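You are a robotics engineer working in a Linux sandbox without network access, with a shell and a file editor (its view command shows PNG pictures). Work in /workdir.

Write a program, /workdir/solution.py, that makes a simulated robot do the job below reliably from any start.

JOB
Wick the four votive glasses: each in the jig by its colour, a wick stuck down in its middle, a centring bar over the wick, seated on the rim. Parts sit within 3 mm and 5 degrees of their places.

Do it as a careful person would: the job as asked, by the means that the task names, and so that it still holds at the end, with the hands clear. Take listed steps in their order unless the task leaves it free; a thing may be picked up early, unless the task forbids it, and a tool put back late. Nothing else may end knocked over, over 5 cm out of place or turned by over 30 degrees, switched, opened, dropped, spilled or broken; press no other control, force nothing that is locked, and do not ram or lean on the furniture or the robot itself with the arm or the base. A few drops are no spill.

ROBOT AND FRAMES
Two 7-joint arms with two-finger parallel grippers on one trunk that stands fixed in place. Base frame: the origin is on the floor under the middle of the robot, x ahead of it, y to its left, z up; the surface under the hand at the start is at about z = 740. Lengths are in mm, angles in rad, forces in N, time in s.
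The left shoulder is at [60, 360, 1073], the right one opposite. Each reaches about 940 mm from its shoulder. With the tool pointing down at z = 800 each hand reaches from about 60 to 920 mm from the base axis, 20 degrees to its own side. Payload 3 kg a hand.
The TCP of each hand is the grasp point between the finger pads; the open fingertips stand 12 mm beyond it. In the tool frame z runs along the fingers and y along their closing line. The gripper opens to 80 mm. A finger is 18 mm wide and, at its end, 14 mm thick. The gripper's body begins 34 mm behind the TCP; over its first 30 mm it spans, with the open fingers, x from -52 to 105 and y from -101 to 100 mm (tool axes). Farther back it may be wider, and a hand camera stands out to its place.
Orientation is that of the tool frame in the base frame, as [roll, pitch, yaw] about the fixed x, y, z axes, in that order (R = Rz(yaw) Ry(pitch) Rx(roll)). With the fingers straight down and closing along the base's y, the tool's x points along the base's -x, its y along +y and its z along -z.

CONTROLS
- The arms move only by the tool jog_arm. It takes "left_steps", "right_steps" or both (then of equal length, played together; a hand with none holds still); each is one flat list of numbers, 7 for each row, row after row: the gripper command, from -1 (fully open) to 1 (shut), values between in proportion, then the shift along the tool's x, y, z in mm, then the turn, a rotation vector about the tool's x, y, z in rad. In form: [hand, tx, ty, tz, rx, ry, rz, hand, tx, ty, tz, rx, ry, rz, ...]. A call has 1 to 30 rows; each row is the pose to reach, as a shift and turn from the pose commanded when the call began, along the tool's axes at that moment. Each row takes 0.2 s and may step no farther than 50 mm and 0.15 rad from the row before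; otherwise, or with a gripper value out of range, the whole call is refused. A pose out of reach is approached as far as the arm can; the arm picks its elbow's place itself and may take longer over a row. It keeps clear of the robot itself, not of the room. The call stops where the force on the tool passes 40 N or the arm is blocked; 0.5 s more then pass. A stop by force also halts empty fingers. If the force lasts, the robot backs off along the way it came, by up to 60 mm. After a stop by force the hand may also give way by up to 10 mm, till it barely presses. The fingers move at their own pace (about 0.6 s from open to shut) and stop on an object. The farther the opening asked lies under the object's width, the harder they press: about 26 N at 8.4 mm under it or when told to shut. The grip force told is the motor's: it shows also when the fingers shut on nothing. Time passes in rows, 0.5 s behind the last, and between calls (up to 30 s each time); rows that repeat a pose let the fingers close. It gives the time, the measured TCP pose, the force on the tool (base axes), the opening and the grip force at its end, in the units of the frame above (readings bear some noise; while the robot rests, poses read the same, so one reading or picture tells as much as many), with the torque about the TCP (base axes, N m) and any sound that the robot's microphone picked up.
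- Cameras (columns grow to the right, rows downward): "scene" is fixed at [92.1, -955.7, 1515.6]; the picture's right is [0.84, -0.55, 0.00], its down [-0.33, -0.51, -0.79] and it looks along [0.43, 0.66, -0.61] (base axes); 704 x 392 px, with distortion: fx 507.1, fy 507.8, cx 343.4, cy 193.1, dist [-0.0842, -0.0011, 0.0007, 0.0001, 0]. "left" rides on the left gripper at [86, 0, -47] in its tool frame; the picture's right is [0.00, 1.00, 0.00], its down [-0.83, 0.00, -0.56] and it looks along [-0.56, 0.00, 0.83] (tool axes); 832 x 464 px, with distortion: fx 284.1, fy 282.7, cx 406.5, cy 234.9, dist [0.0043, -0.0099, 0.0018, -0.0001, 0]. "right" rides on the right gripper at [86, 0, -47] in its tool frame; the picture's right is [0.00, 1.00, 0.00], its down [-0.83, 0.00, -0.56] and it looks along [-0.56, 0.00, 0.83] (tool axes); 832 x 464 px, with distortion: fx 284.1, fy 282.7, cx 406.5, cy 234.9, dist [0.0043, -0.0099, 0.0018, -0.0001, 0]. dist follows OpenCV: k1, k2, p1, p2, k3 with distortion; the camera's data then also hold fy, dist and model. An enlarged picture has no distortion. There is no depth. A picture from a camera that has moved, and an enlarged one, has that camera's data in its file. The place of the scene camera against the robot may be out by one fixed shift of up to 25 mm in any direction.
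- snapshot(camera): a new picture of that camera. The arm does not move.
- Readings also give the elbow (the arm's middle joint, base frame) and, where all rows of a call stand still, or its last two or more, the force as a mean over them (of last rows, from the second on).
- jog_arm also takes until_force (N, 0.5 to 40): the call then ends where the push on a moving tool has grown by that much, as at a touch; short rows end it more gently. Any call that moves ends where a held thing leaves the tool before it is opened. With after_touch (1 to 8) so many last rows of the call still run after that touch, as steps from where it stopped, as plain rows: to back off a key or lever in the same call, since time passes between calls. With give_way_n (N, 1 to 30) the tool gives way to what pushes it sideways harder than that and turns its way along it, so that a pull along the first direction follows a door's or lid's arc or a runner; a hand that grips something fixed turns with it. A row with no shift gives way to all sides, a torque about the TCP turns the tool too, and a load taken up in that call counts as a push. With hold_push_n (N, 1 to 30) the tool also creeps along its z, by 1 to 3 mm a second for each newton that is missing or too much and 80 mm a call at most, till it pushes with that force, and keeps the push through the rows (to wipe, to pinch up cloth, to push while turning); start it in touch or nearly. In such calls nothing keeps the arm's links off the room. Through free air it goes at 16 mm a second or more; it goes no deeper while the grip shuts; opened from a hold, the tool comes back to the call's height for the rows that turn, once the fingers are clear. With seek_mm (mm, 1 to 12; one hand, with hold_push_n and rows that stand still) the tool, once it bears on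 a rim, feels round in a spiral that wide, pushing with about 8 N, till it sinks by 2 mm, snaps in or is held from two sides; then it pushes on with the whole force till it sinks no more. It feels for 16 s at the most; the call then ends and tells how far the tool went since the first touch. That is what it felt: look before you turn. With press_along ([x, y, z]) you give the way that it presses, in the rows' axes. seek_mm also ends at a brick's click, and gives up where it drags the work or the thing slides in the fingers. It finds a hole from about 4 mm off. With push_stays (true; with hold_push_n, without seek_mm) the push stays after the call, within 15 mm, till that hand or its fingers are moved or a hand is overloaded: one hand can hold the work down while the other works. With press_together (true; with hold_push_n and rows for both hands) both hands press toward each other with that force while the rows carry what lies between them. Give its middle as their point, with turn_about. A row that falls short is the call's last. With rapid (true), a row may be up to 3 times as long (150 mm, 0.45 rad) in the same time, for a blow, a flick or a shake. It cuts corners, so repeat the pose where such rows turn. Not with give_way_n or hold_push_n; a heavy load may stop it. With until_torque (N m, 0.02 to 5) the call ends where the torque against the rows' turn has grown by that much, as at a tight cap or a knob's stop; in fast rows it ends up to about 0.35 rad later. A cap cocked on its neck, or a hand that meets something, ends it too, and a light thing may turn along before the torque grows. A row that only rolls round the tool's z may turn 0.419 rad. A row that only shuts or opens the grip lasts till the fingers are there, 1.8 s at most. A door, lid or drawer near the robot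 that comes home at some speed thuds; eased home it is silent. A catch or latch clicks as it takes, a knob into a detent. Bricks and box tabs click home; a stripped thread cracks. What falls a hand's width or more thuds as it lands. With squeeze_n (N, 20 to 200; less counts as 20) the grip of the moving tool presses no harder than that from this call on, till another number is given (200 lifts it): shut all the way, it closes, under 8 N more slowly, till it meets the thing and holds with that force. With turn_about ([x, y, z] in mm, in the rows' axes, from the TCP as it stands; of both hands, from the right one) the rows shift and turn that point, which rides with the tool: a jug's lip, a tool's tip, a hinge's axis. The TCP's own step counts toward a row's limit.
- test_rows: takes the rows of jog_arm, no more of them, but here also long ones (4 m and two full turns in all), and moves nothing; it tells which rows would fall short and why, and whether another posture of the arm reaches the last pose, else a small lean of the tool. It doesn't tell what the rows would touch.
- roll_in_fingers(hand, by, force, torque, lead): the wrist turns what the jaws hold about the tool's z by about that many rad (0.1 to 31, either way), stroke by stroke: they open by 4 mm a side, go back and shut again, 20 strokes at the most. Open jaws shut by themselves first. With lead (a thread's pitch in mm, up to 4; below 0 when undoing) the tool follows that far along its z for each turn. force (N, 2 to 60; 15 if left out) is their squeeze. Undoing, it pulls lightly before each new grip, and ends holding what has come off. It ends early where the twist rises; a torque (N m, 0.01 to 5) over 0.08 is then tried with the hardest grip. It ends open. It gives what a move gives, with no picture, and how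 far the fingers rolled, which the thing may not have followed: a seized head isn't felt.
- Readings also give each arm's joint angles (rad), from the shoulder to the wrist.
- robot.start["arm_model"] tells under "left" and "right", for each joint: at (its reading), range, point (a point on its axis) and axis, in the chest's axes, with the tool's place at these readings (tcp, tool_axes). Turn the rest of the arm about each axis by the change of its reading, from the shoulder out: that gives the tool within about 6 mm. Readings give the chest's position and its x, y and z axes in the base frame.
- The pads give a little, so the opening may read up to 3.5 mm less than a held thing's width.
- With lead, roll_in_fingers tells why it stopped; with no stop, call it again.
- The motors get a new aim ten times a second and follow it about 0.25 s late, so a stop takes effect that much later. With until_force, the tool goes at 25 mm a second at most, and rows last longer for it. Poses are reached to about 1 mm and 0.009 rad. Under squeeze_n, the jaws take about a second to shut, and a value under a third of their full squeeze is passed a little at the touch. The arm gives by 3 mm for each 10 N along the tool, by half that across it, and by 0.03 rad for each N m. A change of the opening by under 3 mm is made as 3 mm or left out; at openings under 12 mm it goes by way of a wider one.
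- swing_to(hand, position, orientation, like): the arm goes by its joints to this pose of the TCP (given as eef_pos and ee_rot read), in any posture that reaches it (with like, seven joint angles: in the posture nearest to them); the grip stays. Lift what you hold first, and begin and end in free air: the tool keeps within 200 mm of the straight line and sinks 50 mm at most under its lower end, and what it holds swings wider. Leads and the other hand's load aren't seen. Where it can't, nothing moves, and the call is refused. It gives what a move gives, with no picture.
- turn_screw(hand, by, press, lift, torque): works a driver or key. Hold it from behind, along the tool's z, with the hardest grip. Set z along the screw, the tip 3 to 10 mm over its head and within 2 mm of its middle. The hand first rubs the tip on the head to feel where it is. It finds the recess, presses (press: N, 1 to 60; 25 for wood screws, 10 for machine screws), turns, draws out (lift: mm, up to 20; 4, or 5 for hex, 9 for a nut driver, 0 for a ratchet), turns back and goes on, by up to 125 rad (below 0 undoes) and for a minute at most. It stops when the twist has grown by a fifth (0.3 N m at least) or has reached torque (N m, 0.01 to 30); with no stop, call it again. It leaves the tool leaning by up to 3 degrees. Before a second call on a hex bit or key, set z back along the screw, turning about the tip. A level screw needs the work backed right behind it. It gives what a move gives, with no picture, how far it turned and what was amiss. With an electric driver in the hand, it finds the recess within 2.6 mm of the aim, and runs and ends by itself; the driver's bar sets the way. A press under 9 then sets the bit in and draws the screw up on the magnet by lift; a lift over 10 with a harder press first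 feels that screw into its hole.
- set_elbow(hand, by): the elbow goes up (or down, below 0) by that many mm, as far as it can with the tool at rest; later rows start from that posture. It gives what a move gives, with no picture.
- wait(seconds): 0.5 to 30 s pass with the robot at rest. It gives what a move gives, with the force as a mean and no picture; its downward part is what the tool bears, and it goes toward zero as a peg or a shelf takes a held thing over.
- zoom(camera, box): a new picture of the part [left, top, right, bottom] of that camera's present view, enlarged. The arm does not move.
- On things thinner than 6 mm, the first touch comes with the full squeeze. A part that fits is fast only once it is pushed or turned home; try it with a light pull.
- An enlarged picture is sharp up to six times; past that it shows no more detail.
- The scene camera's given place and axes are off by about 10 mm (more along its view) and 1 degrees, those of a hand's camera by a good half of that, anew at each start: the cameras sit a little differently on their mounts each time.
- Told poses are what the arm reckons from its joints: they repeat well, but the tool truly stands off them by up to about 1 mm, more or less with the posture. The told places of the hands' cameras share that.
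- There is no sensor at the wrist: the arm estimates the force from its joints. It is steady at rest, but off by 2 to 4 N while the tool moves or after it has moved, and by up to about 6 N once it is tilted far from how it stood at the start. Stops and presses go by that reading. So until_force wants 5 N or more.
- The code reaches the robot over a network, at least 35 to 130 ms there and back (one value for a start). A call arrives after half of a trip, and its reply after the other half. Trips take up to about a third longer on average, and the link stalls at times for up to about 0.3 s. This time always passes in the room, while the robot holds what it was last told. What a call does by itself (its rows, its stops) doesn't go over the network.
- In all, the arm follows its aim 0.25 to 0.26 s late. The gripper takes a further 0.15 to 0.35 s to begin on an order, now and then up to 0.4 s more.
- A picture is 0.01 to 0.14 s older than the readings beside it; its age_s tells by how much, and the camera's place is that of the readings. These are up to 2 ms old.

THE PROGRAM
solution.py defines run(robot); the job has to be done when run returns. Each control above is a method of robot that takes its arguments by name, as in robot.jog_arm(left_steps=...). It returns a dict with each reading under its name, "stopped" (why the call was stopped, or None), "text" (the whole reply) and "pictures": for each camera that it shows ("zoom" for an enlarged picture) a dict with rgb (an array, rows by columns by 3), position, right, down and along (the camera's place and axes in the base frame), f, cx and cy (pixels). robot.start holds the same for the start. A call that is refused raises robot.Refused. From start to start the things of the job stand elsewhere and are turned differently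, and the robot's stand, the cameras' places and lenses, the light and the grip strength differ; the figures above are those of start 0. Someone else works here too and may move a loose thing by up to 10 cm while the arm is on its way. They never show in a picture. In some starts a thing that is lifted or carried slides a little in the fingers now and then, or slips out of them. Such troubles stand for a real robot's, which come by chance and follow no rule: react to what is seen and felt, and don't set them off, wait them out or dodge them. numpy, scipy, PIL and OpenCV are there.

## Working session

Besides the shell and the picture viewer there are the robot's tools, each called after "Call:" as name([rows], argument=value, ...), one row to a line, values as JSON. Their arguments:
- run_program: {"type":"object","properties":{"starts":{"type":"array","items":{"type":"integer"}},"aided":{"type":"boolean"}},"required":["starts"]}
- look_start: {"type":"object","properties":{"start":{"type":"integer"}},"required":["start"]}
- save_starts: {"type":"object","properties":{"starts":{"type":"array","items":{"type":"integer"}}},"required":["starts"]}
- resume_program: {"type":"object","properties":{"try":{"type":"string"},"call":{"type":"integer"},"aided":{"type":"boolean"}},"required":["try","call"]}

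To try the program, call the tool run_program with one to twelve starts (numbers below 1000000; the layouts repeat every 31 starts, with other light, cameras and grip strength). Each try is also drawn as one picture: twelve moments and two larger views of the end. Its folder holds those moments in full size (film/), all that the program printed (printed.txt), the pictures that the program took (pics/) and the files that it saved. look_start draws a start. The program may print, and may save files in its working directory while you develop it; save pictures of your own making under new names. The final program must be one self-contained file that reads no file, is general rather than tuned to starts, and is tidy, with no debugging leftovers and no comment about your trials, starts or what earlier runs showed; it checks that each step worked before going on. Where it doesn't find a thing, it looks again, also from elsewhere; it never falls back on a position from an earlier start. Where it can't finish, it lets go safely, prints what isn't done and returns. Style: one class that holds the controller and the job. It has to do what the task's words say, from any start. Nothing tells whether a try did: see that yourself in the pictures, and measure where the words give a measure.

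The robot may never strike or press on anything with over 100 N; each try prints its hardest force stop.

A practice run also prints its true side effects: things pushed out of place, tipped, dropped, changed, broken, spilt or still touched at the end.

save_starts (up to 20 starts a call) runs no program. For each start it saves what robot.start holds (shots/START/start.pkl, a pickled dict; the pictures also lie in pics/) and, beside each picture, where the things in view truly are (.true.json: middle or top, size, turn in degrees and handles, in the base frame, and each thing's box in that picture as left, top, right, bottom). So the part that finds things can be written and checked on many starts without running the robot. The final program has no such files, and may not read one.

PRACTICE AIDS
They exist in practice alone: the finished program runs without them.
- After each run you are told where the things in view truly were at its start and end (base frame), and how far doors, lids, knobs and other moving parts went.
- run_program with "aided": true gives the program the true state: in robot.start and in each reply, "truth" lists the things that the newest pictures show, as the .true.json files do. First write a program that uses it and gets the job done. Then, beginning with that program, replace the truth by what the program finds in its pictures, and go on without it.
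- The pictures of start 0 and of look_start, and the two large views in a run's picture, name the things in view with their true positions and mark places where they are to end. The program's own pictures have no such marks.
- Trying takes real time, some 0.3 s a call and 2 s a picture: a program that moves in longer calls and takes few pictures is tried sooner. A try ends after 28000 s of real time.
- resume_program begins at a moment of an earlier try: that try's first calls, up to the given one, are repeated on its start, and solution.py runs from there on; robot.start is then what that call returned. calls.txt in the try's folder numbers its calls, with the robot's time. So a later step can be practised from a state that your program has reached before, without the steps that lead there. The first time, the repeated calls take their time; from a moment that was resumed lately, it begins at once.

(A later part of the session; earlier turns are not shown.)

```bash
cd /workdir; cat src/p2.py src/p3.py
```

```text
# ---------------------------------------------------------------- finding things

def best_oblongs(layer, half, border, step, yaw_count):
    """For each cell: how well the layer fills an oblong but not its border, and at what yaw."""
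    size = int((np.hypot(*half) + border[1]) / step)
    offsets = grid(*[np.arange(-size, size + 1) * step] * 2)
    yaws = np.linspace(-np.pi / 2, np.pi / 2, yaw_count, endpoint=False)
    scores = []
    for yaw in yaws:
        beyond = (np.abs(offsets @ turn(UP, yaw)[:2, :2]) - half).max(-1)
        inside, around = beyond <= 0, (beyond > border[0]) & (beyond <= border[1])
        kernel = (inside / inside.sum() - around / around.sum()).astype(np.float32)
        scores.append(cv2.filter2D(layer, -1, kernel, borderType=cv2.BORDER_REPLICATE))
    return np.max(scores, 0), yaws[np.argmax(scores, 0)]


def find_dot(view, near):
    """The centre of the round spot near a point, and how much it differs from all around it."""
    points = level_grid(near, (38, 38), 1, near[2])
    colours, seen = colours_at(view, points)
    tints = cv2.GaussianBlur(colours[..., :2], (0, 0), 1.5)
    middle = cv2.GaussianBlur(colours[..., :2], (0, 0), 4)
    ring = np.round(circle(0, 0, 0, DOT_RADIUS + 2.5, 12)[:, :2]).astype(int)
    contrast = np.min([np.linalg.norm(np.roll(tints, shift, (0, 1)) - middle, axis=2)
                       * np.roll(seen, shift, (0, 1)) for shift in ring], 0) * seen
    inner = contrast[12:-12, 12:-12]
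    i, j = np.unravel_index(inner.argmax(), inner.shape)
    return points[i + 12, j + 12], inner[i, j]


def find_dots(view, R, p):
    """The pixels of the jig's dots, as far as they show and agree, given its rough frame."""
    expected = p + np.array([(DOT_X, y, JIG_HEIGHT) for y in POCKET_YS]) @ R.T
    spots, contrasts = map(np.array, zip(*[find_dot(view, point) for point in expected]))
    offsets = spots - expected
    agree = (np.linalg.norm(offsets[:, None] - offsets, axis=2)
             < 4 + 0.07 * np.abs(np.subtract.outer(POCKET_YS, POCKET_YS)))
    groups = [list(group) for size in range(len(spots) + 1)
              for group in itertools.combinations(np.flatnonzero(contrasts > 0.06), size)
              if agree[np.ix_(group, group)].all()]
    best = max(groups, key=lambda group: contrasts[group].sum())
    return Record(R=R, p=p + offsets[best].sum(0) / max(len(best), 1),
                  contrast=contrasts[best].sum(), dots={i: project(view, spots[i]) for i in best})


def find_jig(view):
    """The wooden jig's rough frame and its dots, or None."""
    points = level_grid(WORK_CENTRE, WORK_HALF, 4, TABLE_Z + JIG_HEIGHT)
    colours, _ = colours_at(view, points)
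    wood = ramp(colours[..., 0] - colours[..., 1], 0.12, 0.27) * ramp(colours[..., 0], 0.05, 0.12)
    score, yaws = best_oblongs(wood, JIG_HALF, (0, 24), 4, 60)
    for at in peaks(score, 0.4, 30, 3):
        jig = max((find_dots(view, turn(UP, yaws[at] + flip), points[at] - JIG_HEIGHT * UP)
                   for flip in (0, np.pi)), key=lambda way: way.contrast)
        if len(jig.dots) >= 3:
            return jig
    return None


def calibrate(sightings):
    """Set a camera's mount from (view, rough jig) pairs; gives the jig as that hand finds it."""
    views = [view for view, _ in sightings]
    camera, first = views[0].camera, sightings[0][1]
    place = sliding(first.p, first.R)
    spread = np.array([50, 50, 0.3, 10, 10, 10, 0.02, 0.02, 0.02])

    def frame(x):
        camera.mount = x[3:].copy()
        return place(x[:3])

    def dot_misses(x):
        R, p = frame(x)
        return np.concatenate([project(view, p + R @ (DOT_X, POCKET_YS[i], JIG_HEIGHT)) - pixel
                               for view, jig in sightings for i, pixel in jig.dots.items()]
                              + [x / spread])
    x = least_squares(dot_misses, np.zeros(9), loss="soft_l1", x_scale=spread).x
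    R, p = frame(refine(views, jig_outline, frame, x, spread, (5, 3, 2, 2)))
    return Record(R=R, p=p, support=min(support([v], jig_outline, R, p) for v in views))


def dot_colours(views, jig):
    """The colours' names in the order of the pockets."""
    spots = np.array([circle(DOT_X, y, JIG_HEIGHT, 3, 8)[:, :3] for y in POCKET_YS])
    tints = sum(colours_at(view, spots @ jig.R.T + jig.p)[0].sum(1) for view in views)[:, :2]
    _, order = linear_sum_assignment(-unit(tints) @ unit(np.array(list(TINTS.values()))).T)
    return [list(TINTS)[k] for k in order]


def find_leaflet(views, jig):
    """The leaflet that stands behind the jig."""
    frame = sliding(jig.p + (220, 0, 0))
    rough = fit(views, leaflet_outline, frame, (170, 300, 0.42), (10, 10, 0.06))
    return fit(views, leaflet_outline, sliding(rough.p, rough.R), (15, 15, 0.06), (3, 3, 0.015))


def find_glasses(view):
    rims = level_grid(WORK_CENTRE, WORK_HALF, 2, TABLE_Z + GLASS_HEIGHT)
    at_rim, _ = colours_at(view, rims)
    at_waist, _ = colours_at(view, rims - 45 * UP)
    radius = np.linalg.norm(grid(*[np.arange(-40, 41, 2)] * 2), axis=-1)
    disc, ring = radius < GLASS_RADIUS, (radius > GLASS_RADIUS + 2) & (radius < 38)
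    for colour, tint in TINTS.items():
        like = likeness(at_rim, tint)
        score = (0.7 * mean_over(like, disc) + 0.3 * mean_over(likeness(at_waist, tint), disc)
                 - 0.8 * mean_over(like, ring))
        for at in peaks(score, 0.25, 25, 3):
            glass = fit([view], glass_outline, sliding(rims[at] - GLASS_HEIGHT * UP),
                        (16, 16), (2, 2))
            if glass.support > 0.45:
                yield Record(kind="glass", colour=colour, R=glass.R, p=glass.p,
                             merit=glass.support * score[at])


def colour_patches(views, colour):
    """Points at which some views show a patch of a glass's colour and size."""
    points = level_grid(WORK_CENTRE, np.add(WORK_HALF, 80), 4, TABLE_Z + 38)
    like = seen = 0
    for view in views:
        colours, clear = colours_at(view, points)
        steep = unit(eye_of(view) - points)[..., 2] > 0.55
        like, seen = like + steep * likeness(colours, TINTS[colour]), seen + steep * clear
    like /= np.maximum(seen, 1)
    radius = np.linalg.norm(grid(*[np.arange(-68, 69, 4)] * 2), axis=-1)
    score = mean_over(like, radius < 26) - mean_over(like, (radius > 52) & (radius < 68))
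    return [points[at] for at in peaks(score, 0.15, 10, 2)]


def find_stray_glass(views, colour):
    """A glass however it stands or lies, from close views out of several directions, or None."""
    def evidence(glass):
        core = glass.p + grid((-12, 12), (-12, 12), (15, 31, 47)).reshape(1, -1, 3) @ glass.R.T
        return (glass.support - 0.4) * sum(
            len(outline_in(view, glass_outline, glass.R, glass.p))
            * ramp(likeness(colours_at(view, core)[0], TINTS[colour]).mean(), 0.1, 0.5)
            for view in views)
    attitudes = [turn(UP, yaw) @ turn((0, 1, 0), tilt) for tilt in np.radians(range(0, 91, 15))
                 for yaw in np.linspace(0, 2 * np.pi, 1 + int(23 * np.sin(tilt)), False)]
    frames = [tumbling(p, R) for p in colour_patches(views, colour) for R in attitudes]
    search = (16, 16, 16, 0.15, 0.15), (4, 4, 4, 1, 1)
    frames.sort(key=lambda frame: -best_trial(views, glass_outline, frame, *search)[1])
    glass = max((fit(views, glass_outline, frame, *search) for frame in frames[:14]),
                key=evidence, default=None)
    if glass is None or evidence(glass) < 25:
        return None
    return Record(kind="glass", colour=colour, p=glass.p,
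                  R=np.eye(3) if upright(glass) else glass.R)


def find_wicks(view):
    feet = level_grid(WORK_CENTRE, WORK_HALF, 1.5, TABLE_Z + BOARD_HEIGHT)
    pixels = project(view, feet + TAB_HEIGHT * UP)

    def facing(field, direction):
        x, y = np.moveaxis(unit(direction), -1, 0).astype(np.float32)
        return field[..., 0] * (y * y - x * x) - field[..., 1] * 2 * x * y

    # A round tab on the board with a stem that runs straight up from its middle.
    field, (per_x, per_y) = sample(view.edges, pixels), np.gradient(pixels, axis=(0, 1))
    tab = 0
    for x, y, _, tx, ty, _ in circle(0, 0, 0, TAB_RADIUS / 1.5, 16)[:8]:
        edge = facing(field, tx * per_x + ty * per_y)
        tab = tab + sum(np.roll(edge, (round(k * x), round(k * y)), (0, 1)) for k in (-1, 1)) / 16
    feet = np.array([feet[at] for at in peaks(tab, 0.3, 4, 60)]).reshape(-1, 3)
    stem = line((0, 0, 10), (0, 0, WICK_HEIGHT), 16)
    for foot in feet:
        along = agreement(view, stem, np.eye(3), foot[None], 2.5 * scale_at(view, foot))[0]
        if np.median(along) > 0.1:
            wick = fit([view], wick_outline, sliding(foot), (3, 3), (1, 1))
            if wick.support > 0.45:
                yield Record(kind="wick", colour=None, R=wick.R, p=wick.p, merit=wick.support)


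def bar_likeness(colours):
    """From 0 to 1: how much colours look like the bars' dark brown."""
    return (ramp(colours[..., 0], 0.08, 0.18) * ramp(colours[..., 1], 0.16, 0.08)
            * ramp(colours[..., 2], 0.25, 0.0))


def find_bars(view):
    points = level_grid(WORK_CENTRE, WORK_HALF, 2, TABLE_Z + 10)
    score, yaws = best_oblongs(bar_likeness(colours_at(view, points)[0]), BAR_HALF, (7, 15), 2, 24)
    for at in peaks(score, 0.5, 11, 10):
        bar = fit([view], bar_outline, sliding(points[at] - 10 * UP, turn(UP, yaws[at])),
                  (9, 9, 0.2), (1.5, 1.5, 0.05))
        if bar.support > 0.45:
            yield Record(kind="bar", colour=None, R=bar.R, p=bar.p, merit=bar.support * score[at])


FINDERS = {"glass": find_glasses, "wick": find_wicks, "bar": find_bars}


def adopt(thing, fits, least):
    """Give a thing the frame of the best of some fits, if its support reaches `least`."""
    good = [found for found in fits if found.support >= least]
    if good:
        best = max(good, key=lambda found: found.support)
        thing.R, thing.p = best.R, best.p
    return bool(good)


def apart(one, other):
    return np.linalg.norm((one.p - other.p)[:2])


def coincide(one, other):
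    return apart(one, other) < (40 if one.kind == "glass" else 16)


def things_in(views, kind):
    """The things of a kind that some views show, those that most views bear out first."""
    sightings = [(thing.merit * np.sqrt(scale_at(view, thing.p)), index, thing)
                 for index, view in enumerate(views) for thing in FINDERS[kind](view)]
    things = []
    for merit, index, thing in sorted(sightings, key=lambda sighting: -sighting[0]):
        same = next((t for t in things if coincide(t, thing)), None)
        if same is None:
            things.append(same := Record(**vars(thing), votes={}))
        same.votes.setdefault(index, merit)
    for thing in things:
        in_row = [t for t in things if kind == "wick" and abs(apart(t, thing) - WICK_PITCH) < 4]
        thing.merit = (sum(thing.votes.values())
                       + 0.4 * max((sum(t.votes.values()) for t in in_row), default=0))
    return sorted((t for t in things if t.merit > 0.55), key=lambda t: -t.merit)


# ---------------------------------------------------------------- reach and clearance

def arm_measures(model, chest):
    points, axes = np.array(model["point"]), np.array(model["axis"])
    forearm, hand = points[4] - points[3], model["tcp"] - points[5]
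    return Record(shoulder=points[1] + chest, upper=np.linalg.norm(points[3] - points[1]),
                  fore=np.linalg.norm(forearm), bend=np.arccos(abs(unit(forearm) @ axes[4])),
                  crank=np.linalg.norm(np.cross(hand, axes[6])), hand=abs(hand @ axes[6]),
                  roll_sign=-np.sign(axes[6] @ model["tool_axes"][2]), roll_range=model["range"][6])


def posture(arm, poses):
    """Wrist, elbow and spare reach of an arm with its elbow up, and whether the poses suit it."""
    def dot(a, b):
        return (a * b).sum(-1, keepdims=True)
    axes = tool_axes(poses)
    ahead, fingers = -axes[..., 0], axes[..., 2]
    flange = poses[:, :3] - arm.hand * fingers
    forearm = unit(flange - arm.shoulder)
    for _ in range(6):
        out = unit(forearm - fingers * dot(forearm, fingers))
        wrist = flange - arm.crank * out
        span = wrist - arm.shoulder
        length, way = np.sqrt(dot(span, span)), unit(span)
        above = unit(UP - way * way[:, 2:])
        angle = np.arccos(np.clip((arm.fore ** 2 + length ** 2 - arm.upper ** 2)
                                  / (2 * arm.fore * length), -1, 1))
        forearm = np.cos(angle + arm.bend) * way - np.sin(angle + arm.bend) * above
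    plain = poses[:, 3] - bearing(span)
    swivel = wrap(np.arctan2(dot(np.cross(ahead, out), fingers), dot(ahead, out))[:, 0] - plain)
    roll = arm.roll_sign * (plain + swivel)
    spare = arm.upper + arm.fore - length[:, 0]
    possible = ((spare > 2) & (length[:, 0] > 230)
                & (dot(forearm, fingers)[:, 0] < 0.97) & (np.abs(swivel) < 1.4)
                & (roll > arm.roll_range[0] + 0.2) & (roll < arm.roll_range[1] - 0.2))
    return Record(wrist=wrist, hinge=np.cross(fingers, out), spare=spare, roll=roll,
                  elbow=wrist - arm.fore * (np.cos(angle) * way - np.sin(angle) * above),
                  possible=possible)


def balls(xs, ys, zs, radius):
    return grid(xs, ys, zs, [radius]).reshape(-1, 4).astype(float)


def hand_balls(opening):
    """Rows of [x, y, z, radius] in the tool frame that wrap the fingers, hand and camera."""
    sides = np.array([-1, 1])
    return np.vstack([
        balls((-4.5, 4.5), sides * (opening / 2 + 4.5), (-2, 7), 5.5),
        balls((-4.5, 4.5), sides * (opening / 2 + 9.5), (-2, 7), 5.5),
        balls((-4, 4), sides * (opening / 2 + 14), (-13,), 7),
        balls((-4, 4), sides * (opening / 2 + 17), (-26,), 9),
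        balls((-10, 10), np.linspace(-90, 90, 11), (-49, -72, -96), 16),
        balls((-40,), (-8, 8), (-60, -75), 17),
        [(91, 0, -69, 26), (65, 0, -83, 12), (42, 0, -93, 12)],
        balls((0,), (-72, 72), (-135,), 28),
        balls((0,), (0,), (-140, -195, -250), 52)])


def thing_balls(kind):
    """The same for a thing, in its own frame; a glass is given room to slide down."""
    if kind == "glass":
        rings = np.vstack([circle(0, 0, z, GLASS_RADIUS - 5, 14)[:, :3] for z in (-5, 26, 57)])
        return np.c_[rings, np.full(len(rings), 6.0)]
    if kind == "wick":
        return np.vstack([balls((-6, 6), (-6, 6), (3,), 4),
                          balls((0,), (0,), np.arange(15, WICK_HEIGHT, 15), 3)])
    return balls(np.linspace(-30, 30, 7), (-3, 3), (6, 10), 7)


def gaps_to_block(points, block):
    """Distances to a block that stands on the table: an oblong grown by a radius, with a top."""
    local = (points - block.p) @ turn(UP, block.yaw)
    beyond = np.abs(local[..., :2]) - block.half
    aside = (np.linalg.norm(np.maximum(beyond, 0), axis=-1) + np.minimum(beyond.max(-1), 0)
             - block.radius)
    over = points[..., 2] - block.top
    gaps = np.where((aside > 0) & (over > 0), np.hypot(aside, over), np.maximum(aside, over))
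    if block.lean:
        before = (local[..., 2] * np.sin(block.lean)
                  - (local[..., 0] + block.half[0]) * np.cos(block.lean))
        gaps = np.maximum(gaps, before - block.radius)
    return gaps


def make_block(p, yaw, half, radius, height, lean=0.0):
    return Record(p=p, yaw=yaw, half=np.array(half), radius=radius, top=p[2] + height, lean=lean)


def board_under(feet):
    """The block of the board on which the wicks stand in a row."""
    if len(feet) < 2:
        return None
    middle = np.mean(feet, 0)
    row = np.linalg.svd(feet - middle)[2][0]
    return make_block(np.r_[middle[:2], TABLE_Z], bearing(row), BOARD_HALF, 0, BOARD_HEIGHT)


def blocks_of(thing):
    if thing.kind == "glass":
        half, slant = thing.R[:, 2] * GLASS_HEIGHT / 2, np.hypot(*thing.R[:2, 2])
        return [make_block(thing.p + half, bearing(half), (slant * GLASS_HEIGHT / 2, 0),
                           GLASS_RADIUS, half[2] + slant * GLASS_RADIUS)]
    if thing.kind == "wick":
        return [make_block(thing.p, 0, (0, 0), 4, WICK_HEIGHT)]
    return [make_block(thing.p, heading(thing.R), BAR_HALF, 0, BAR_HEIGHT)]


def lean_to_stand(axis):
    """The hand's lean at which an axis, given in the tool frame, points up."""
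    return np.arctan2(-axis[..., 0], -axis[..., 2])


def way_to_set(kind, axis):
    """The lean for setting down a thing with that axis, the tilt left, and if it will lie."""
    lean = lean_to_stand(axis)
    lying = np.abs(lean - np.clip(lean, *LEAN_RANGES[kind])) > SAFE_TILT
    lean = lean - lying * np.sign(lean) * np.pi / 2
    within = np.clip(lean, *LEAN_RANGES[kind])
    return Record(lean=within, tilt=np.abs(lean - within), lying=lying)


def grasps(thing):
    """Ways to take a thing, in groups of one width: poses, opening and a cost for each pose."""
    leans, half_turns = np.radians(np.arange(-45, 46, 2.5)), np.pi * np.arange(-2, 3)
    along = heading(thing.R) + half_turns

    def group(width, opening, yaws, point, cost=0.0, tilts=(0,)):
        poses = grid([0], [0], [0], yaws, leans, np.radians(tilts)).reshape(-1, 6)
        axes = tool_axes(poses)
        poses[:, :3] = point - PAD_AT[2] * axes[..., 2]
        tips = np.abs(axes[:, 2]) @ (7, opening / 2 + 13, 12)
        lift = np.maximum(TABLE_Z + 2.5 + tips - poses[:, 2], 0)
        poses[:, :3] += lift[:, None] * unit(UP - axes[..., 1] * axes[:, 2:, 1])
        return Record(width=width, opening=opening, poses=poses, cost=cost)

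    def righting(tilt, lying, skews=(0,)):
        """Grasps by which a tipped thing is stood up, or laid where that can be done next."""
        axis, cost = thing.R[:, 2], 6 * (tilt + lying + max(skews))
        if thing.kind == "bar":
            found = group(2 * BAR_HALF[0], FULL_OPENING, along + np.pi / 2,
                          thing.p + axis * (BAR_HEIGHT + BAR_BOSS) / 2, cost)
        else:
            yaws = np.add.outer(skews, bearing(axis) + half_turns).ravel()
            found = group(2 * GLASS_RADIUS, 72, ALL_YAWS if axis[2] < -0.9 else yaws,
                          thing.p + axis * (17 if axis[2] < -0.5 else GLASS_HEIGHT - 17), cost,
                          (-24, -12, 0, 12, 24) if abs(axis[2]) < 0.3 else (0,))
        way = way_to_set(thing.kind, axis @ tool_axes(found.poses))
        found.poses = found.poses[(way.lying == lying) & (way.tilt <= tilt)]
        return found

    turning = []
    if not upright(thing):
        turning = [righting(tilt, False) for tilt in (0, 0.2, 0.33, SAFE_TILT)]
    if thing.kind == "glass" and turning:
        return turning + [righting(0.1, True), righting(0.1, True, (-0.35, 0.35))]
    if thing.kind == "glass":
        return [group(2 * GLASS_RADIUS, 72, ALL_YAWS, thing.p + (GLASS_HEIGHT - 17) * UP)]
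    if thing.kind == "wick":
        return [group(2 * WICK_RADIUS, 24, ALL_YAWS, thing.p + (WICK_HEIGHT - 18) * UP)]
    point = thing.p + (thing.R[:, 2] + UP) * BAR_HEIGHT / 2 - 1.2 * UP
    across = [group(2 * BAR_HALF[1], opening, along, point + shift * thing.R[:, 0],
                    cost + abs(shift) / 25 + 15 * bool(turning), np.arange(-12, 13, 4))
              for shift in (0, -14, 14) for opening, cost in ((34, 0.0), (28, 0.3))]
    if turning:
        return turning + [righting(0.4, True)] + across
    endwise = [group(2 * BAR_HALF[0], FULL_OPENING, along + np.pi / 2,
                     point - 2 * UP + shift * thing.R[:, 1], 1.5 + abs(shift) / 50)
               for shift in (0, -7, 7)]
    askew = [group(2 * BAR_HALF[1], opening, np.r_[along - skew, along + skew],
                   point + shift * thing.R[:, 0], 3 + skew)
             for shift in (0, -22, 22) for skew, opening in ((0.45, 48), (0.85, 70))]
    return across + endwise + askew


def suits_laying(width, pose):
    """Whether a bar held so can be seated without the fingertips meeting the rim."""
    return width <= 2 * BAR_HALF[1] and abs(pose[4]) < 0.2
```

```bash
cd /workdir; sed -n 1,420p src/p4.py
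```

```text
# ---------------------------------------------------------------- the job

class Setback(Exception):
    """A step did not work out; `near` is where a thing has to be looked for because of it."""

    def __init__(self, reason, near=None):
        super().__init__(reason)
        self.near = near


class VotiveJob:
    """Drives both arms and wicks the four glasses."""

    def __init__(self, robot):
        self.robot = robot
        self.reading = start = robot.start
        self.arms = {}
        for hand in HANDS:
            arm = self.arms[hand] = arm_measures(start["arm_model"][hand], start["chest position"])
            arm.R, arm.p = self.measured(hand)
            arm.opening, arm.rows, arm.held, arm.jig = self.width(hand), [], None, None
            picture = self.ask("snapshot", camera=hand)["pictures"][hand]
            arm.camera = Record(offset=arm.p - tool_frame_of(picture)[1], mount=np.zeros(6))
        self.jig = self.leaflet = self.board = None
        self.loose, self.pockets = [], []

    def ask(self, control, **arguments):
        """Call a control that is safe to repeat, again if the call is broken off."""
        for _ in range(4):
            try:
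                return getattr(self.robot, control)(**arguments)
            except self.robot.Refused:
                continue
        raise Setback(f"the robot does not answer to {control}")

    # ------------------------------------------------------------ moving
    # The add_ methods queue rows of [pose, opening] for a hand, and `go` runs them.

    def measured(self, hand):
        return (Rotation.from_euler("xyz", self.reading[f"{hand}_ee_rot"]).as_matrix(),
                np.array(self.reading[f"{hand}_eef_pos"], float))

    def width(self, hand):
        return self.reading[f"{hand}_gripper_width"]

    def joints(self, hand):
        return np.array(self.reading[f"{hand}_joint angles"])

    def pose(self, hand):
        """Where the hand's queue ends, with the yaw counted as the wrist is wound."""
        arm = self.arms[hand]
        if arm.rows:
            return arm.rows[-1][:6].copy()
        wound = bearing(arm.p - arm.shoulder) + arm.roll_sign * self.joints(hand)[6]
        yaw, lean, tilt = tool_angles(arm.R)
        return np.r_[arm.p, wound + wrap(yaw - wound), lean, tilt]

    def add_move(self, hand, corners, step=20.0):
        """Go along straight lines through the corners, by up to `step` mm a row."""
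        arm, path = self.arms[hand], np.vstack([self.pose(hand), corners])
        legs = np.diff(path, axis=0)
        marks = np.r_[0, np.cumsum(np.maximum(np.linalg.norm(legs[:, :3], axis=1) / step,
                                              np.linalg.norm(legs[:, 3:], axis=1) / 0.13))]
        for at in np.linspace(0, marks[-1], int(np.ceil(marks[-1] - 0.01)) + 1)[1:]:
            arm.rows.append(np.r_[[np.interp(at, marks, column) for column in path.T], arm.opening])

    def add_rest(self, hand, count=1):
        self.arms[hand].rows += [np.r_[self.pose(hand), self.arms[hand].opening]] * count

    def add_grip(self, hand, opening):
        self.arms[hand].opening = opening
        self.add_rest(hand)

    def go(self, hand, slack=8.0, **options):
        """Run the queued rows; with jog_arm's options for touch, tells if they ended early."""
        arm = self.arms[hand]
        if not arm.rows:
            self.add_rest(hand)
        rows, arm.rows = np.array(arm.rows), []
        for batch in np.array_split(rows, -(-len(rows) // ROWS_PER_CALL)):
            self.jog(hand, batch, options)
            self.check_hold(hand)
            stopped, short = self.reading["stopped"], np.linalg.norm(arm.p - batch[-1, :3])
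            if options and (stopped or short > 3):
                return True
            if stopped or short > slack:
                raise Setback(f"the {hand} arm did not get there ({stopped or 'it fell short'})")
        return False

    def jog(self, hand, rows, options):
        arm = self.arms[hand]
        steps = np.c_[np.clip(1 - 2 * rows[:, 6] / FULL_OPENING, -1, 1),
                      (rows[:, :3] - arm.p) @ arm.R,
                      Rotation.from_matrix(arm.R.T @ tool_axes(rows)).as_rotvec()]
        arguments = {f"{hand}_steps": steps.round(5).ravel().tolist(), **options}
        try:
            self.reading = self.robot.jog_arm(**arguments)
        except self.robot.Refused:
            self.reading = self.ask("wait", seconds=0.5)
        self.track(hand, rows[-1, :6])

    def track(self, hand, asked):
        """Rows count from the commanded pose, which the readings tell only with some scatter."""
        arm, (R, p) = self.arms[hand], self.measured(hand)
        shift = p - asked[:3]
        twist = Rotation.from_matrix(R @ tool_axes(asked).T).as_rotvec()
        arm.p = p if self.reading["stopped"] or np.linalg.norm(shift) > 3 else asked[:3] + shift / 2
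        arm.R = R if np.linalg.norm(twist) > 0.025 else (
            Rotation.from_rotvec(twist / 5).as_matrix() @ tool_axes(asked))

    def lower(self, hand, depth, force=7.0, step=3.0):
        """Go on straight down, at most by `depth`; tells whether something was touched."""
        self.add_move(hand, raised(self.pose(hand), -depth), step)
        return self.go(hand, until_force=force)

    def press(self, hand, force, rows, **options):
        """Push straight down for so many rows; gives the push that is felt at the end."""
        self.add_rest(hand, rows)
        self.go(hand, hold_push_n=force, press_along=(-self.arms[hand].R[2]).tolist(), **options)
        return self.reading[f"{hand}_contact_force"][2]

    def await_fingers(self, hand):
        opening = self.arms[hand].opening
        for _ in range(3):
            if (self.reading[f"{hand}_gripper_force"] > 10 if opening == 0
                    else abs(self.width(hand) - opening) < 3.5):
                return
            self.add_rest(hand)
            self.go(hand)

    def set_opening(self, hand, opening):
        self.add_grip(hand, opening)
        self.go(hand)
        self.await_fingers(hand)

    def blocks(self, without=()):
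        found = [block for t in self.loose + self.placed() if not any(t is w for w in without)
                 for block in blocks_of(t)]
        if self.board:
            found.append(self.board)
        if self.jig:
            found.append(make_block(self.jig.p, heading(self.jig.R), JIG_HALF, 0, JIG_HEIGHT))
            found.append(make_block(self.jig.p, heading(self.jig.R), (14, JIG_HALF[1] + 24), 0, 8))
        if self.leaflet:
            R, p = self.leaflet.R, self.leaflet.p
            found.append(make_block(p + R[:, 0] * LEAFLET_DEPTH / 2, heading(R),
                                    (LEAFLET_DEPTH / 2, LEAFLET_HALF), 4,
                                    LEAFLET_LENGTH * np.cos(LEAFLET_LEAN) + 6, LEAFLET_LEAN))
        return found

    def clearance(self, hand, poses, opening, without=(), held=None):
        """For each pose, the least gap of hand, forearm and held thing to all else."""
        stance, shape = posture(self.arms[hand], poses), hand_balls(opening)
        fingertips = shape[:, 2] > -5
        if held:
            extra = thing_balls(held.kind)
            shape = np.vstack([shape, np.c_[extra[:, :3] @ held.R.T + held.p, extra[:, 3]]])
        limb = [stance.wrist + k * stance.hinge for k in (-45, 45)]
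        limb += [stance.wrist + k * (stance.elbow - stance.wrist) for k in (0.2, 0.4, 0.6)]
        centres = np.concatenate([shape[:, :3] @ np.swapaxes(tool_axes(poses), 1, 2)
                                  + poses[:, None, :3], np.stack(limb, 1)], 1)
        radii = np.r_[shape[:, 3], np.full(len(limb), 66.0)]
        gaps = centres[..., 2] - TABLE_Z
        gaps[:, np.flatnonzero(fingertips)] += 20
        for block in self.blocks(without):
            low = centres[..., 2] - radii < block.top + 25
            gaps[low] = np.minimum(gaps[low], gaps_to_block(centres[low], block))
        return (gaps - radii).min(1)

    def handiest(self, hand, poses, opening, without=(), limit=np.inf):
        """The least awkward of the poses that are in reach and clear, with its cost, or None."""
        arm, stance = self.arms[hand], posture(self.arms[hand], poses)
        twist = np.abs(stance.roll - 0.4 * np.mean(arm.roll_range))
        stretch = np.interp(stance.spare, (2, 6, 18), (1.2, 0.5, 0))
        cost = np.abs(poses[:, 4:]) @ (3, 6) + 0.25 * twist + stretch
        waiting, best, count = np.argsort(cost), None, 8
        while len(waiting := waiting[stance.possible[waiting] & (cost[waiting] < limit)]):
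            tried, waiting, count = waiting[:count], waiting[count:], 3 * count
            gaps = self.clearance(hand, poses[tried], opening, without)
            total = cost[tried] + np.where(gaps < 1.5, np.inf, 0.1 * np.maximum(10 - gaps, 0))
            if total.min() < limit:
                limit = total.min()
                best = Record(pose=poses[tried[total.argmin()]], cost=limit)
        return best

    def travel(self, hand, goal, opening=None, rest=1):
        """Go to a pose, rising on the way as far as the things in between call for."""
        arm, start, goal = self.arms[hand], self.pose(hand), np.array(goal, float)
        opening = arm.opening if opening is None else opening
        if np.abs(goal - start) @ (1, 1, 1, 50, 50, 50) + abs(opening - arm.opening) < 3:
            return
        distance = np.linalg.norm(goal[:2] - start[:2])
        count = 3 + int(max(distance / 10, np.linalg.norm(goal[3:] - start[3:]) / 0.08))
        path, needed = np.linspace(start, goal, count), np.zeros(count)
        if not arm.held and distance > 30:
            path[:, 2] = np.maximum(path[:, 2], TABLE_Z + WICK_HEIGHT + 40)
        low = np.arange(count)
        for _ in range(60):
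            gaps = self.clearance(hand, path[low], max(opening, self.width(hand)), held=arm.held)
            low, gaps = low[gaps < 15], gaps[gaps < 15]
            if not len(low):
                break
            path[low, 2] += np.maximum(16 - gaps, 4)
            needed[low] = path[low, 2]
        away = np.abs(np.subtract.outer(*[np.linspace(0, distance, count)] * 2))
        path[:, 2] = np.maximum(path[:, 2], (needed - 0.4 * np.maximum(away - 20, 0)).max(1))
        if path[0, 2] > start[2] + 3:
            self.add_move(hand, path[0], 25.0)
            self.add_rest(hand)
        arm.opening = opening
        self.add_move(hand, path, 46.0)
        self.add_move(hand, goal, 32.0)
        self.add_rest(hand, rest)
        self.go(hand)
        self.await_fingers(hand)

    def unwind(self, hand):
        """Swing an arm whose joints have wound toward their ends back to its first posture."""
        arm, start = self.arms[hand], self.robot.start
        if np.abs(self.joints(hand)[[0, 2, 4]]).max() > 1.45:
            self.add_move(hand, raised(self.pose(hand), max(TABLE_Z + 300 - arm.p[2], 5)), 40.0)
            self.go(hand, slack=np.inf)
            self.reading = self.ask("swing_to", hand=hand, position=list(HOME[hand][:3]),
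                                    orientation=start[f"{hand}_ee_rot"],
                                    like=start[f"{hand}_joint angles"])
            arm.R, arm.p = self.measured(hand)

    def make_way_for(self, hand):
        other = HANDS[1 - HANDS.index(hand)]
        if np.linalg.norm(self.arms[other].p - HOME[other][:3]) > 10:
            self.travel(other, HOME[other])
        self.unwind(hand)

    # ------------------------------------------------------------ looking

    def look(self, hand, around=None, margin=40.0):
        """A view from a hand's camera: all of it, or enlarged round some points."""
        camera = self.arms[hand].camera
        if around is None:
            picture = self.ask("snapshot", camera=hand)["pictures"][hand]
            camera.wide = make_view(picture, camera, self.width(hand))
            return camera.wide
        R, p = self.measured(hand)
        wide, around = Record(**{**vars(camera.wide), "R": R, "p": p}), np.atleast_2d(around)
        pixels = project(wide, around)
        pad = np.array([[margin * scale_at(wide, point)] for point in around])
        size = np.array(wide.image.shape[1::-1])
        low = np.clip((pixels - pad).min(0), 0, size - 80)
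        high = np.clip((pixels + pad).max(0), low + 80, size)
        reply = self.ask("zoom", camera=hand, box=[int(k) for k in (*low, *high)])
        return make_view(reply["pictures"]["zoom"], camera, self.width(hand))

    def look_from(self, hand, pose):
        self.make_way_for(hand)
        poses = raised(np.array(pose, float), np.arange(0, 200, 10))
        free = self.clearance(hand, poses, FULL_OPENING) > 15
        self.travel(hand, poses[free.argmax()], FULL_OPENING, rest=5)
        return self.look(hand)

    def find_fixtures(self):
        """Find the jig and the leaflet, and calibrate both cameras on the jig."""
        for shift in ((0, 0), (100, 100), (100, -200), (-60, 150)):
            views = [self.look_from(hand, np.add(LOOKOUTS[hand][0], (*shift, 0, 0, 0, 0)))
                     for hand in HANDS]
            for view in views:
                view.camera.table = table_colour(view)
            self.jig = find_jig(views[1]) or find_jig(views[0])
            if self.jig:
                break
        else:
            raise Setback("the jig was not found")
        self.leaflet = find_leaflet(views, self.jig)
        close = self.calibrate_camera("right", views[1])
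        self.jig = self.arms["right"].jig
        self.pockets = [Record(y=y, colour=colour, stage=0, parts={}, checks=([], [], []))
                        for y, colour in zip(POCKET_YS, dot_colours(close, self.jig))]
        self.calibrate_camera("left", views[0])
        self.leaflet = find_leaflet(views, self.jig)

    def calibrate_camera(self, hand, overview):
        """Find how a camera sits, from a far view of the jig and three with the hand turned."""
        arm = self.arms[hand]
        span = (self.jig.p - arm.shoulder)[:2]
        for height, swing in ((170, 1.15), (210, 0.9), (250, 1.3)):
            arm.camera.mount, views = np.zeros(6), [overview]
            for back, rise, yaw in ((20, 0, -swing), (50, -30, 0), (20, 0, swing)):
                at = arm.shoulder[:2] + unit(span) * min(np.linalg.norm(span) - back, 770)
                pose = (*at, TABLE_Z + height + rise, bearing(span) + yaw, 0, 0)
                views.append(self.look_from(hand, pose))
            sightings = [(view, rough) for view in views
                         if len((rough := find_dots(view, self.jig.R, self.jig.p)).dots) >= 2]
            if len(sightings) >= 3:
                arm.jig = calibrate(sightings)
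                if arm.jig.support > 0.5 and np.abs(arm.camera.mount[3:]).max() < 0.06:
                    return views
        raise Setback(f"the {hand} camera could not be calibrated on the jig")

    def placed(self):
        return [thing for pocket in self.pockets for thing in pocket.parts.values()]

    def lacking(self):
        """The kinds of which not all four are known."""
        kinds = [thing.kind for thing in self.loose + self.placed()]
        return [kind for kind in FINDERS if kinds.count(kind) < len(POCKET_YS)]

    def lacking_colours(self):
        return [c for c in TINTS if c not in [t.colour for t in self.loose + self.placed()]]

    def take_stock(self, views):
        """Add the likeliest of the things in some views to the loose ones, till none is lacking."""
        for kind in self.lacking():
            for thing in things_in(views, kind):
                known = [t for t in self.loose + self.placed() if t.kind == kind]
                wanted = 1 if thing.colour else len(POCKET_YS)
                if ([t.colour for t in known].count(thing.colour) < wanted
                        and not any(coincide(t, thing) for t in known)
                        and not self.on_fixture(thing.p)):
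                    self.loose.append(thing)
                    if self.board:
                        on_board = gaps_to_block(thing.p, self.board) <= 0
                        thing.p[2] = TABLE_Z + BOARD_HEIGHT * on_board

    def survey(self):
        """Look over the table, and again from elsewhere, till all the things are found."""
        for shift in ((0, 0, 0), (-90, 110, -60), (50, -130, -60)):
            if self.lacking():
                hands = HANDS if "glass" in self.lacking() or any(shift) else ["right"]
                views = [self.look_from(hand, np.add(pose, (*shift, 0, 0, 0)))
                         for hand in hands for pose in LOOKOUTS[hand]]
                self.take_stock(views)
                for colour in self.lacking_colours():
                    for point in colour_patches(views, colour)[:1]:
                        self.search(point)

    def search(self, near):
        """Look for what is lacking round a point."""
        hand = min(HANDS, key=lambda h: np.linalg.norm(self.arms[h].shoulder - near))
        shoulder = self.arms[hand].shoulder[:2]
        span = near[:2] - shoulder
        at = shoulder + unit(span) * np.clip(np.linalg.norm(span) - 20, 330, 740)
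        views = [self.look_from(hand, (*at, TABLE_Z + 200, bearing(span) + swing, 0, 0))
                 for swing in (-1.2, 0, 1.2)]
        for glass in filter(None, [find_stray_glass(views, c) for c in self.lacking_colours()]):
            self.loose.append(glass)
            if glass.R[2, 2] < 0.15 or support(views, rim_outline, glass.R, glass.p) < 0.78:
                self.find_mouth(hand, glass)
        self.take_stock(views)
        if "wick" in self.lacking():
            self.search_jig()

    def search_jig(self):
        """Look for a wick that has come to stand on the jig or in a glass."""
        seats, views = np.array([self.seat_of(pocket, self.jig) for pocket in self.pockets]), []
        for y in (110, 0, -110):
            self.look_from("right", (*(seats.mean(0) + (-60, y, 270)), 0, 0, 0))
            views.append(self.look("right", seats + WICK_HEIGHT * UP, 60))
        for pocket, seat in zip(self.pockets, seats):
            if "wick" in pocket.parts or "wick" not in self.lacking():
                continue
            wick = Record(kind="wick", colour=None)
            levels = (seat + GLASS_FLOOR * UP, seat + (JIG_HEIGHT - POCKET_FLOOR) * UP)
            fits = [fit(views, upper_wick_outline, sliding(p), (54, 44), (1, 1)) for p in levels]
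            if not adopt(wick, fits, 0.6) or any(coincide(wick, t) for t in self.loose):
                continue
            if "glass" in pocket.parts and apart(wick, pocket.parts["glass"]) < GLASS_BORE:
                pocket.parts["wick"] = wick
            else:
                self.loose.append(wick)

    def find_mouth(self, hand, glass):
        """Look at the nearer end of a glass that has fallen, to tell its mouth from its foot."""
        middle = glass.p + glass.R[:, 2] * GLASS_HEIGHT / 2
        span = middle - self.arms[hand].shoulder
        facing, away = sorted([glass.R, glass.R * (-1, 1, -1)], key=lambda R: R[:, 2] @ span)
        yaw = bearing(span) + wrap(bearing(facing[:, 2]) - bearing(span), np.pi)
        self.look_from(hand, (*(middle + 70 * facing[:, 2] + 45 * UP), yaw, 0, 0))
        rim = fit([self.look(hand, middle, 60)], rim_outline, tumbling(middle, facing),
                  (6, 6, 5, 0.1, 0.1), (1, 1, 1, 1, 1))
        glass.R = facing if rim.support > 0.62 else away
        glass.p = middle - glass.R[:, 2] * GLASS_HEIGHT / 2

    def on_fixture(self, point):
        jig = np.abs((point - self.jig.p) @ self.jig.R)
        card = (point - self.leaflet.p) @ self.leaflet.R
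        return all(jig[:2] - 8 < JIG_HALF) or (card[0] > 0 and abs(card[1]) < LEAFLET_HALF)

    def sight(self, view, thing, span=12.0):
        """Measure a thing anew near where it was seen last; tells whether it is there."""
        shape = {"glass": glass_outline, "wick": wick_outline, "bar": bar_outline}[thing.kind]
        if thing.kind == "bar" or not upright(thing):
            found = fit([view], shape, sliding(thing.p, thing.R),
                        (span, span, 0.12), (1.2, 1.2, 0.04))
        else:
            found = fit([view], shape, sliding(thing.p), (span, span), (1, 1))
        least = 0.56 if thing.kind == "bar" else 0.5 if upright(thing) else 0.35
        return adopt(thing, [found], least)

    def sight_fallen(self, view, thing):
        """The same for a bar that has rolled over, or a wick that stands with its tab hidden."""
        fits = []
        if thing.kind == "bar":
            middle = thing.p + thing.R[:, 2] * BAR_HEIGHT / 2
            fits = [fit([view], bar_outline, rolling(middle, heading(thing.R), k * np.pi / 2),
                        (14, 14, 6, 0.12), (1.5, 1.5, 3, 0.04)) for k in range(4)]
        if thing.kind == "wick":
            fits = [fit([view], upper_wick_outline, sliding(thing.p), (6, 6), (1, 1))]
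        return adopt(thing, fits, 0.6)

    def sight_held(self, view, held):
        """Measure how a thing sits in the fingers, where it can slide and swing."""
        def frame(x):
            swing = turn((0, 1, 0), x[..., 2])
            p = PAD_AT + swing @ (held.p - PAD_AT) + x[..., [0, 3, 1]]
            return view.R @ swing @ held.R, view.p + p @ view.R.T
        shape, steps, guesses = {
            "glass": (glass_outline, (1.5, 1.5, 0.04, 2),
                      [(0.7, 0.7, 0.01, 0.7), (12, 26, 0.01, 0.9), (12, 26, 0.3, 0.9)]),
            "wick": (pinched_wick_outline, (1, 2, 0.012, 1),
```

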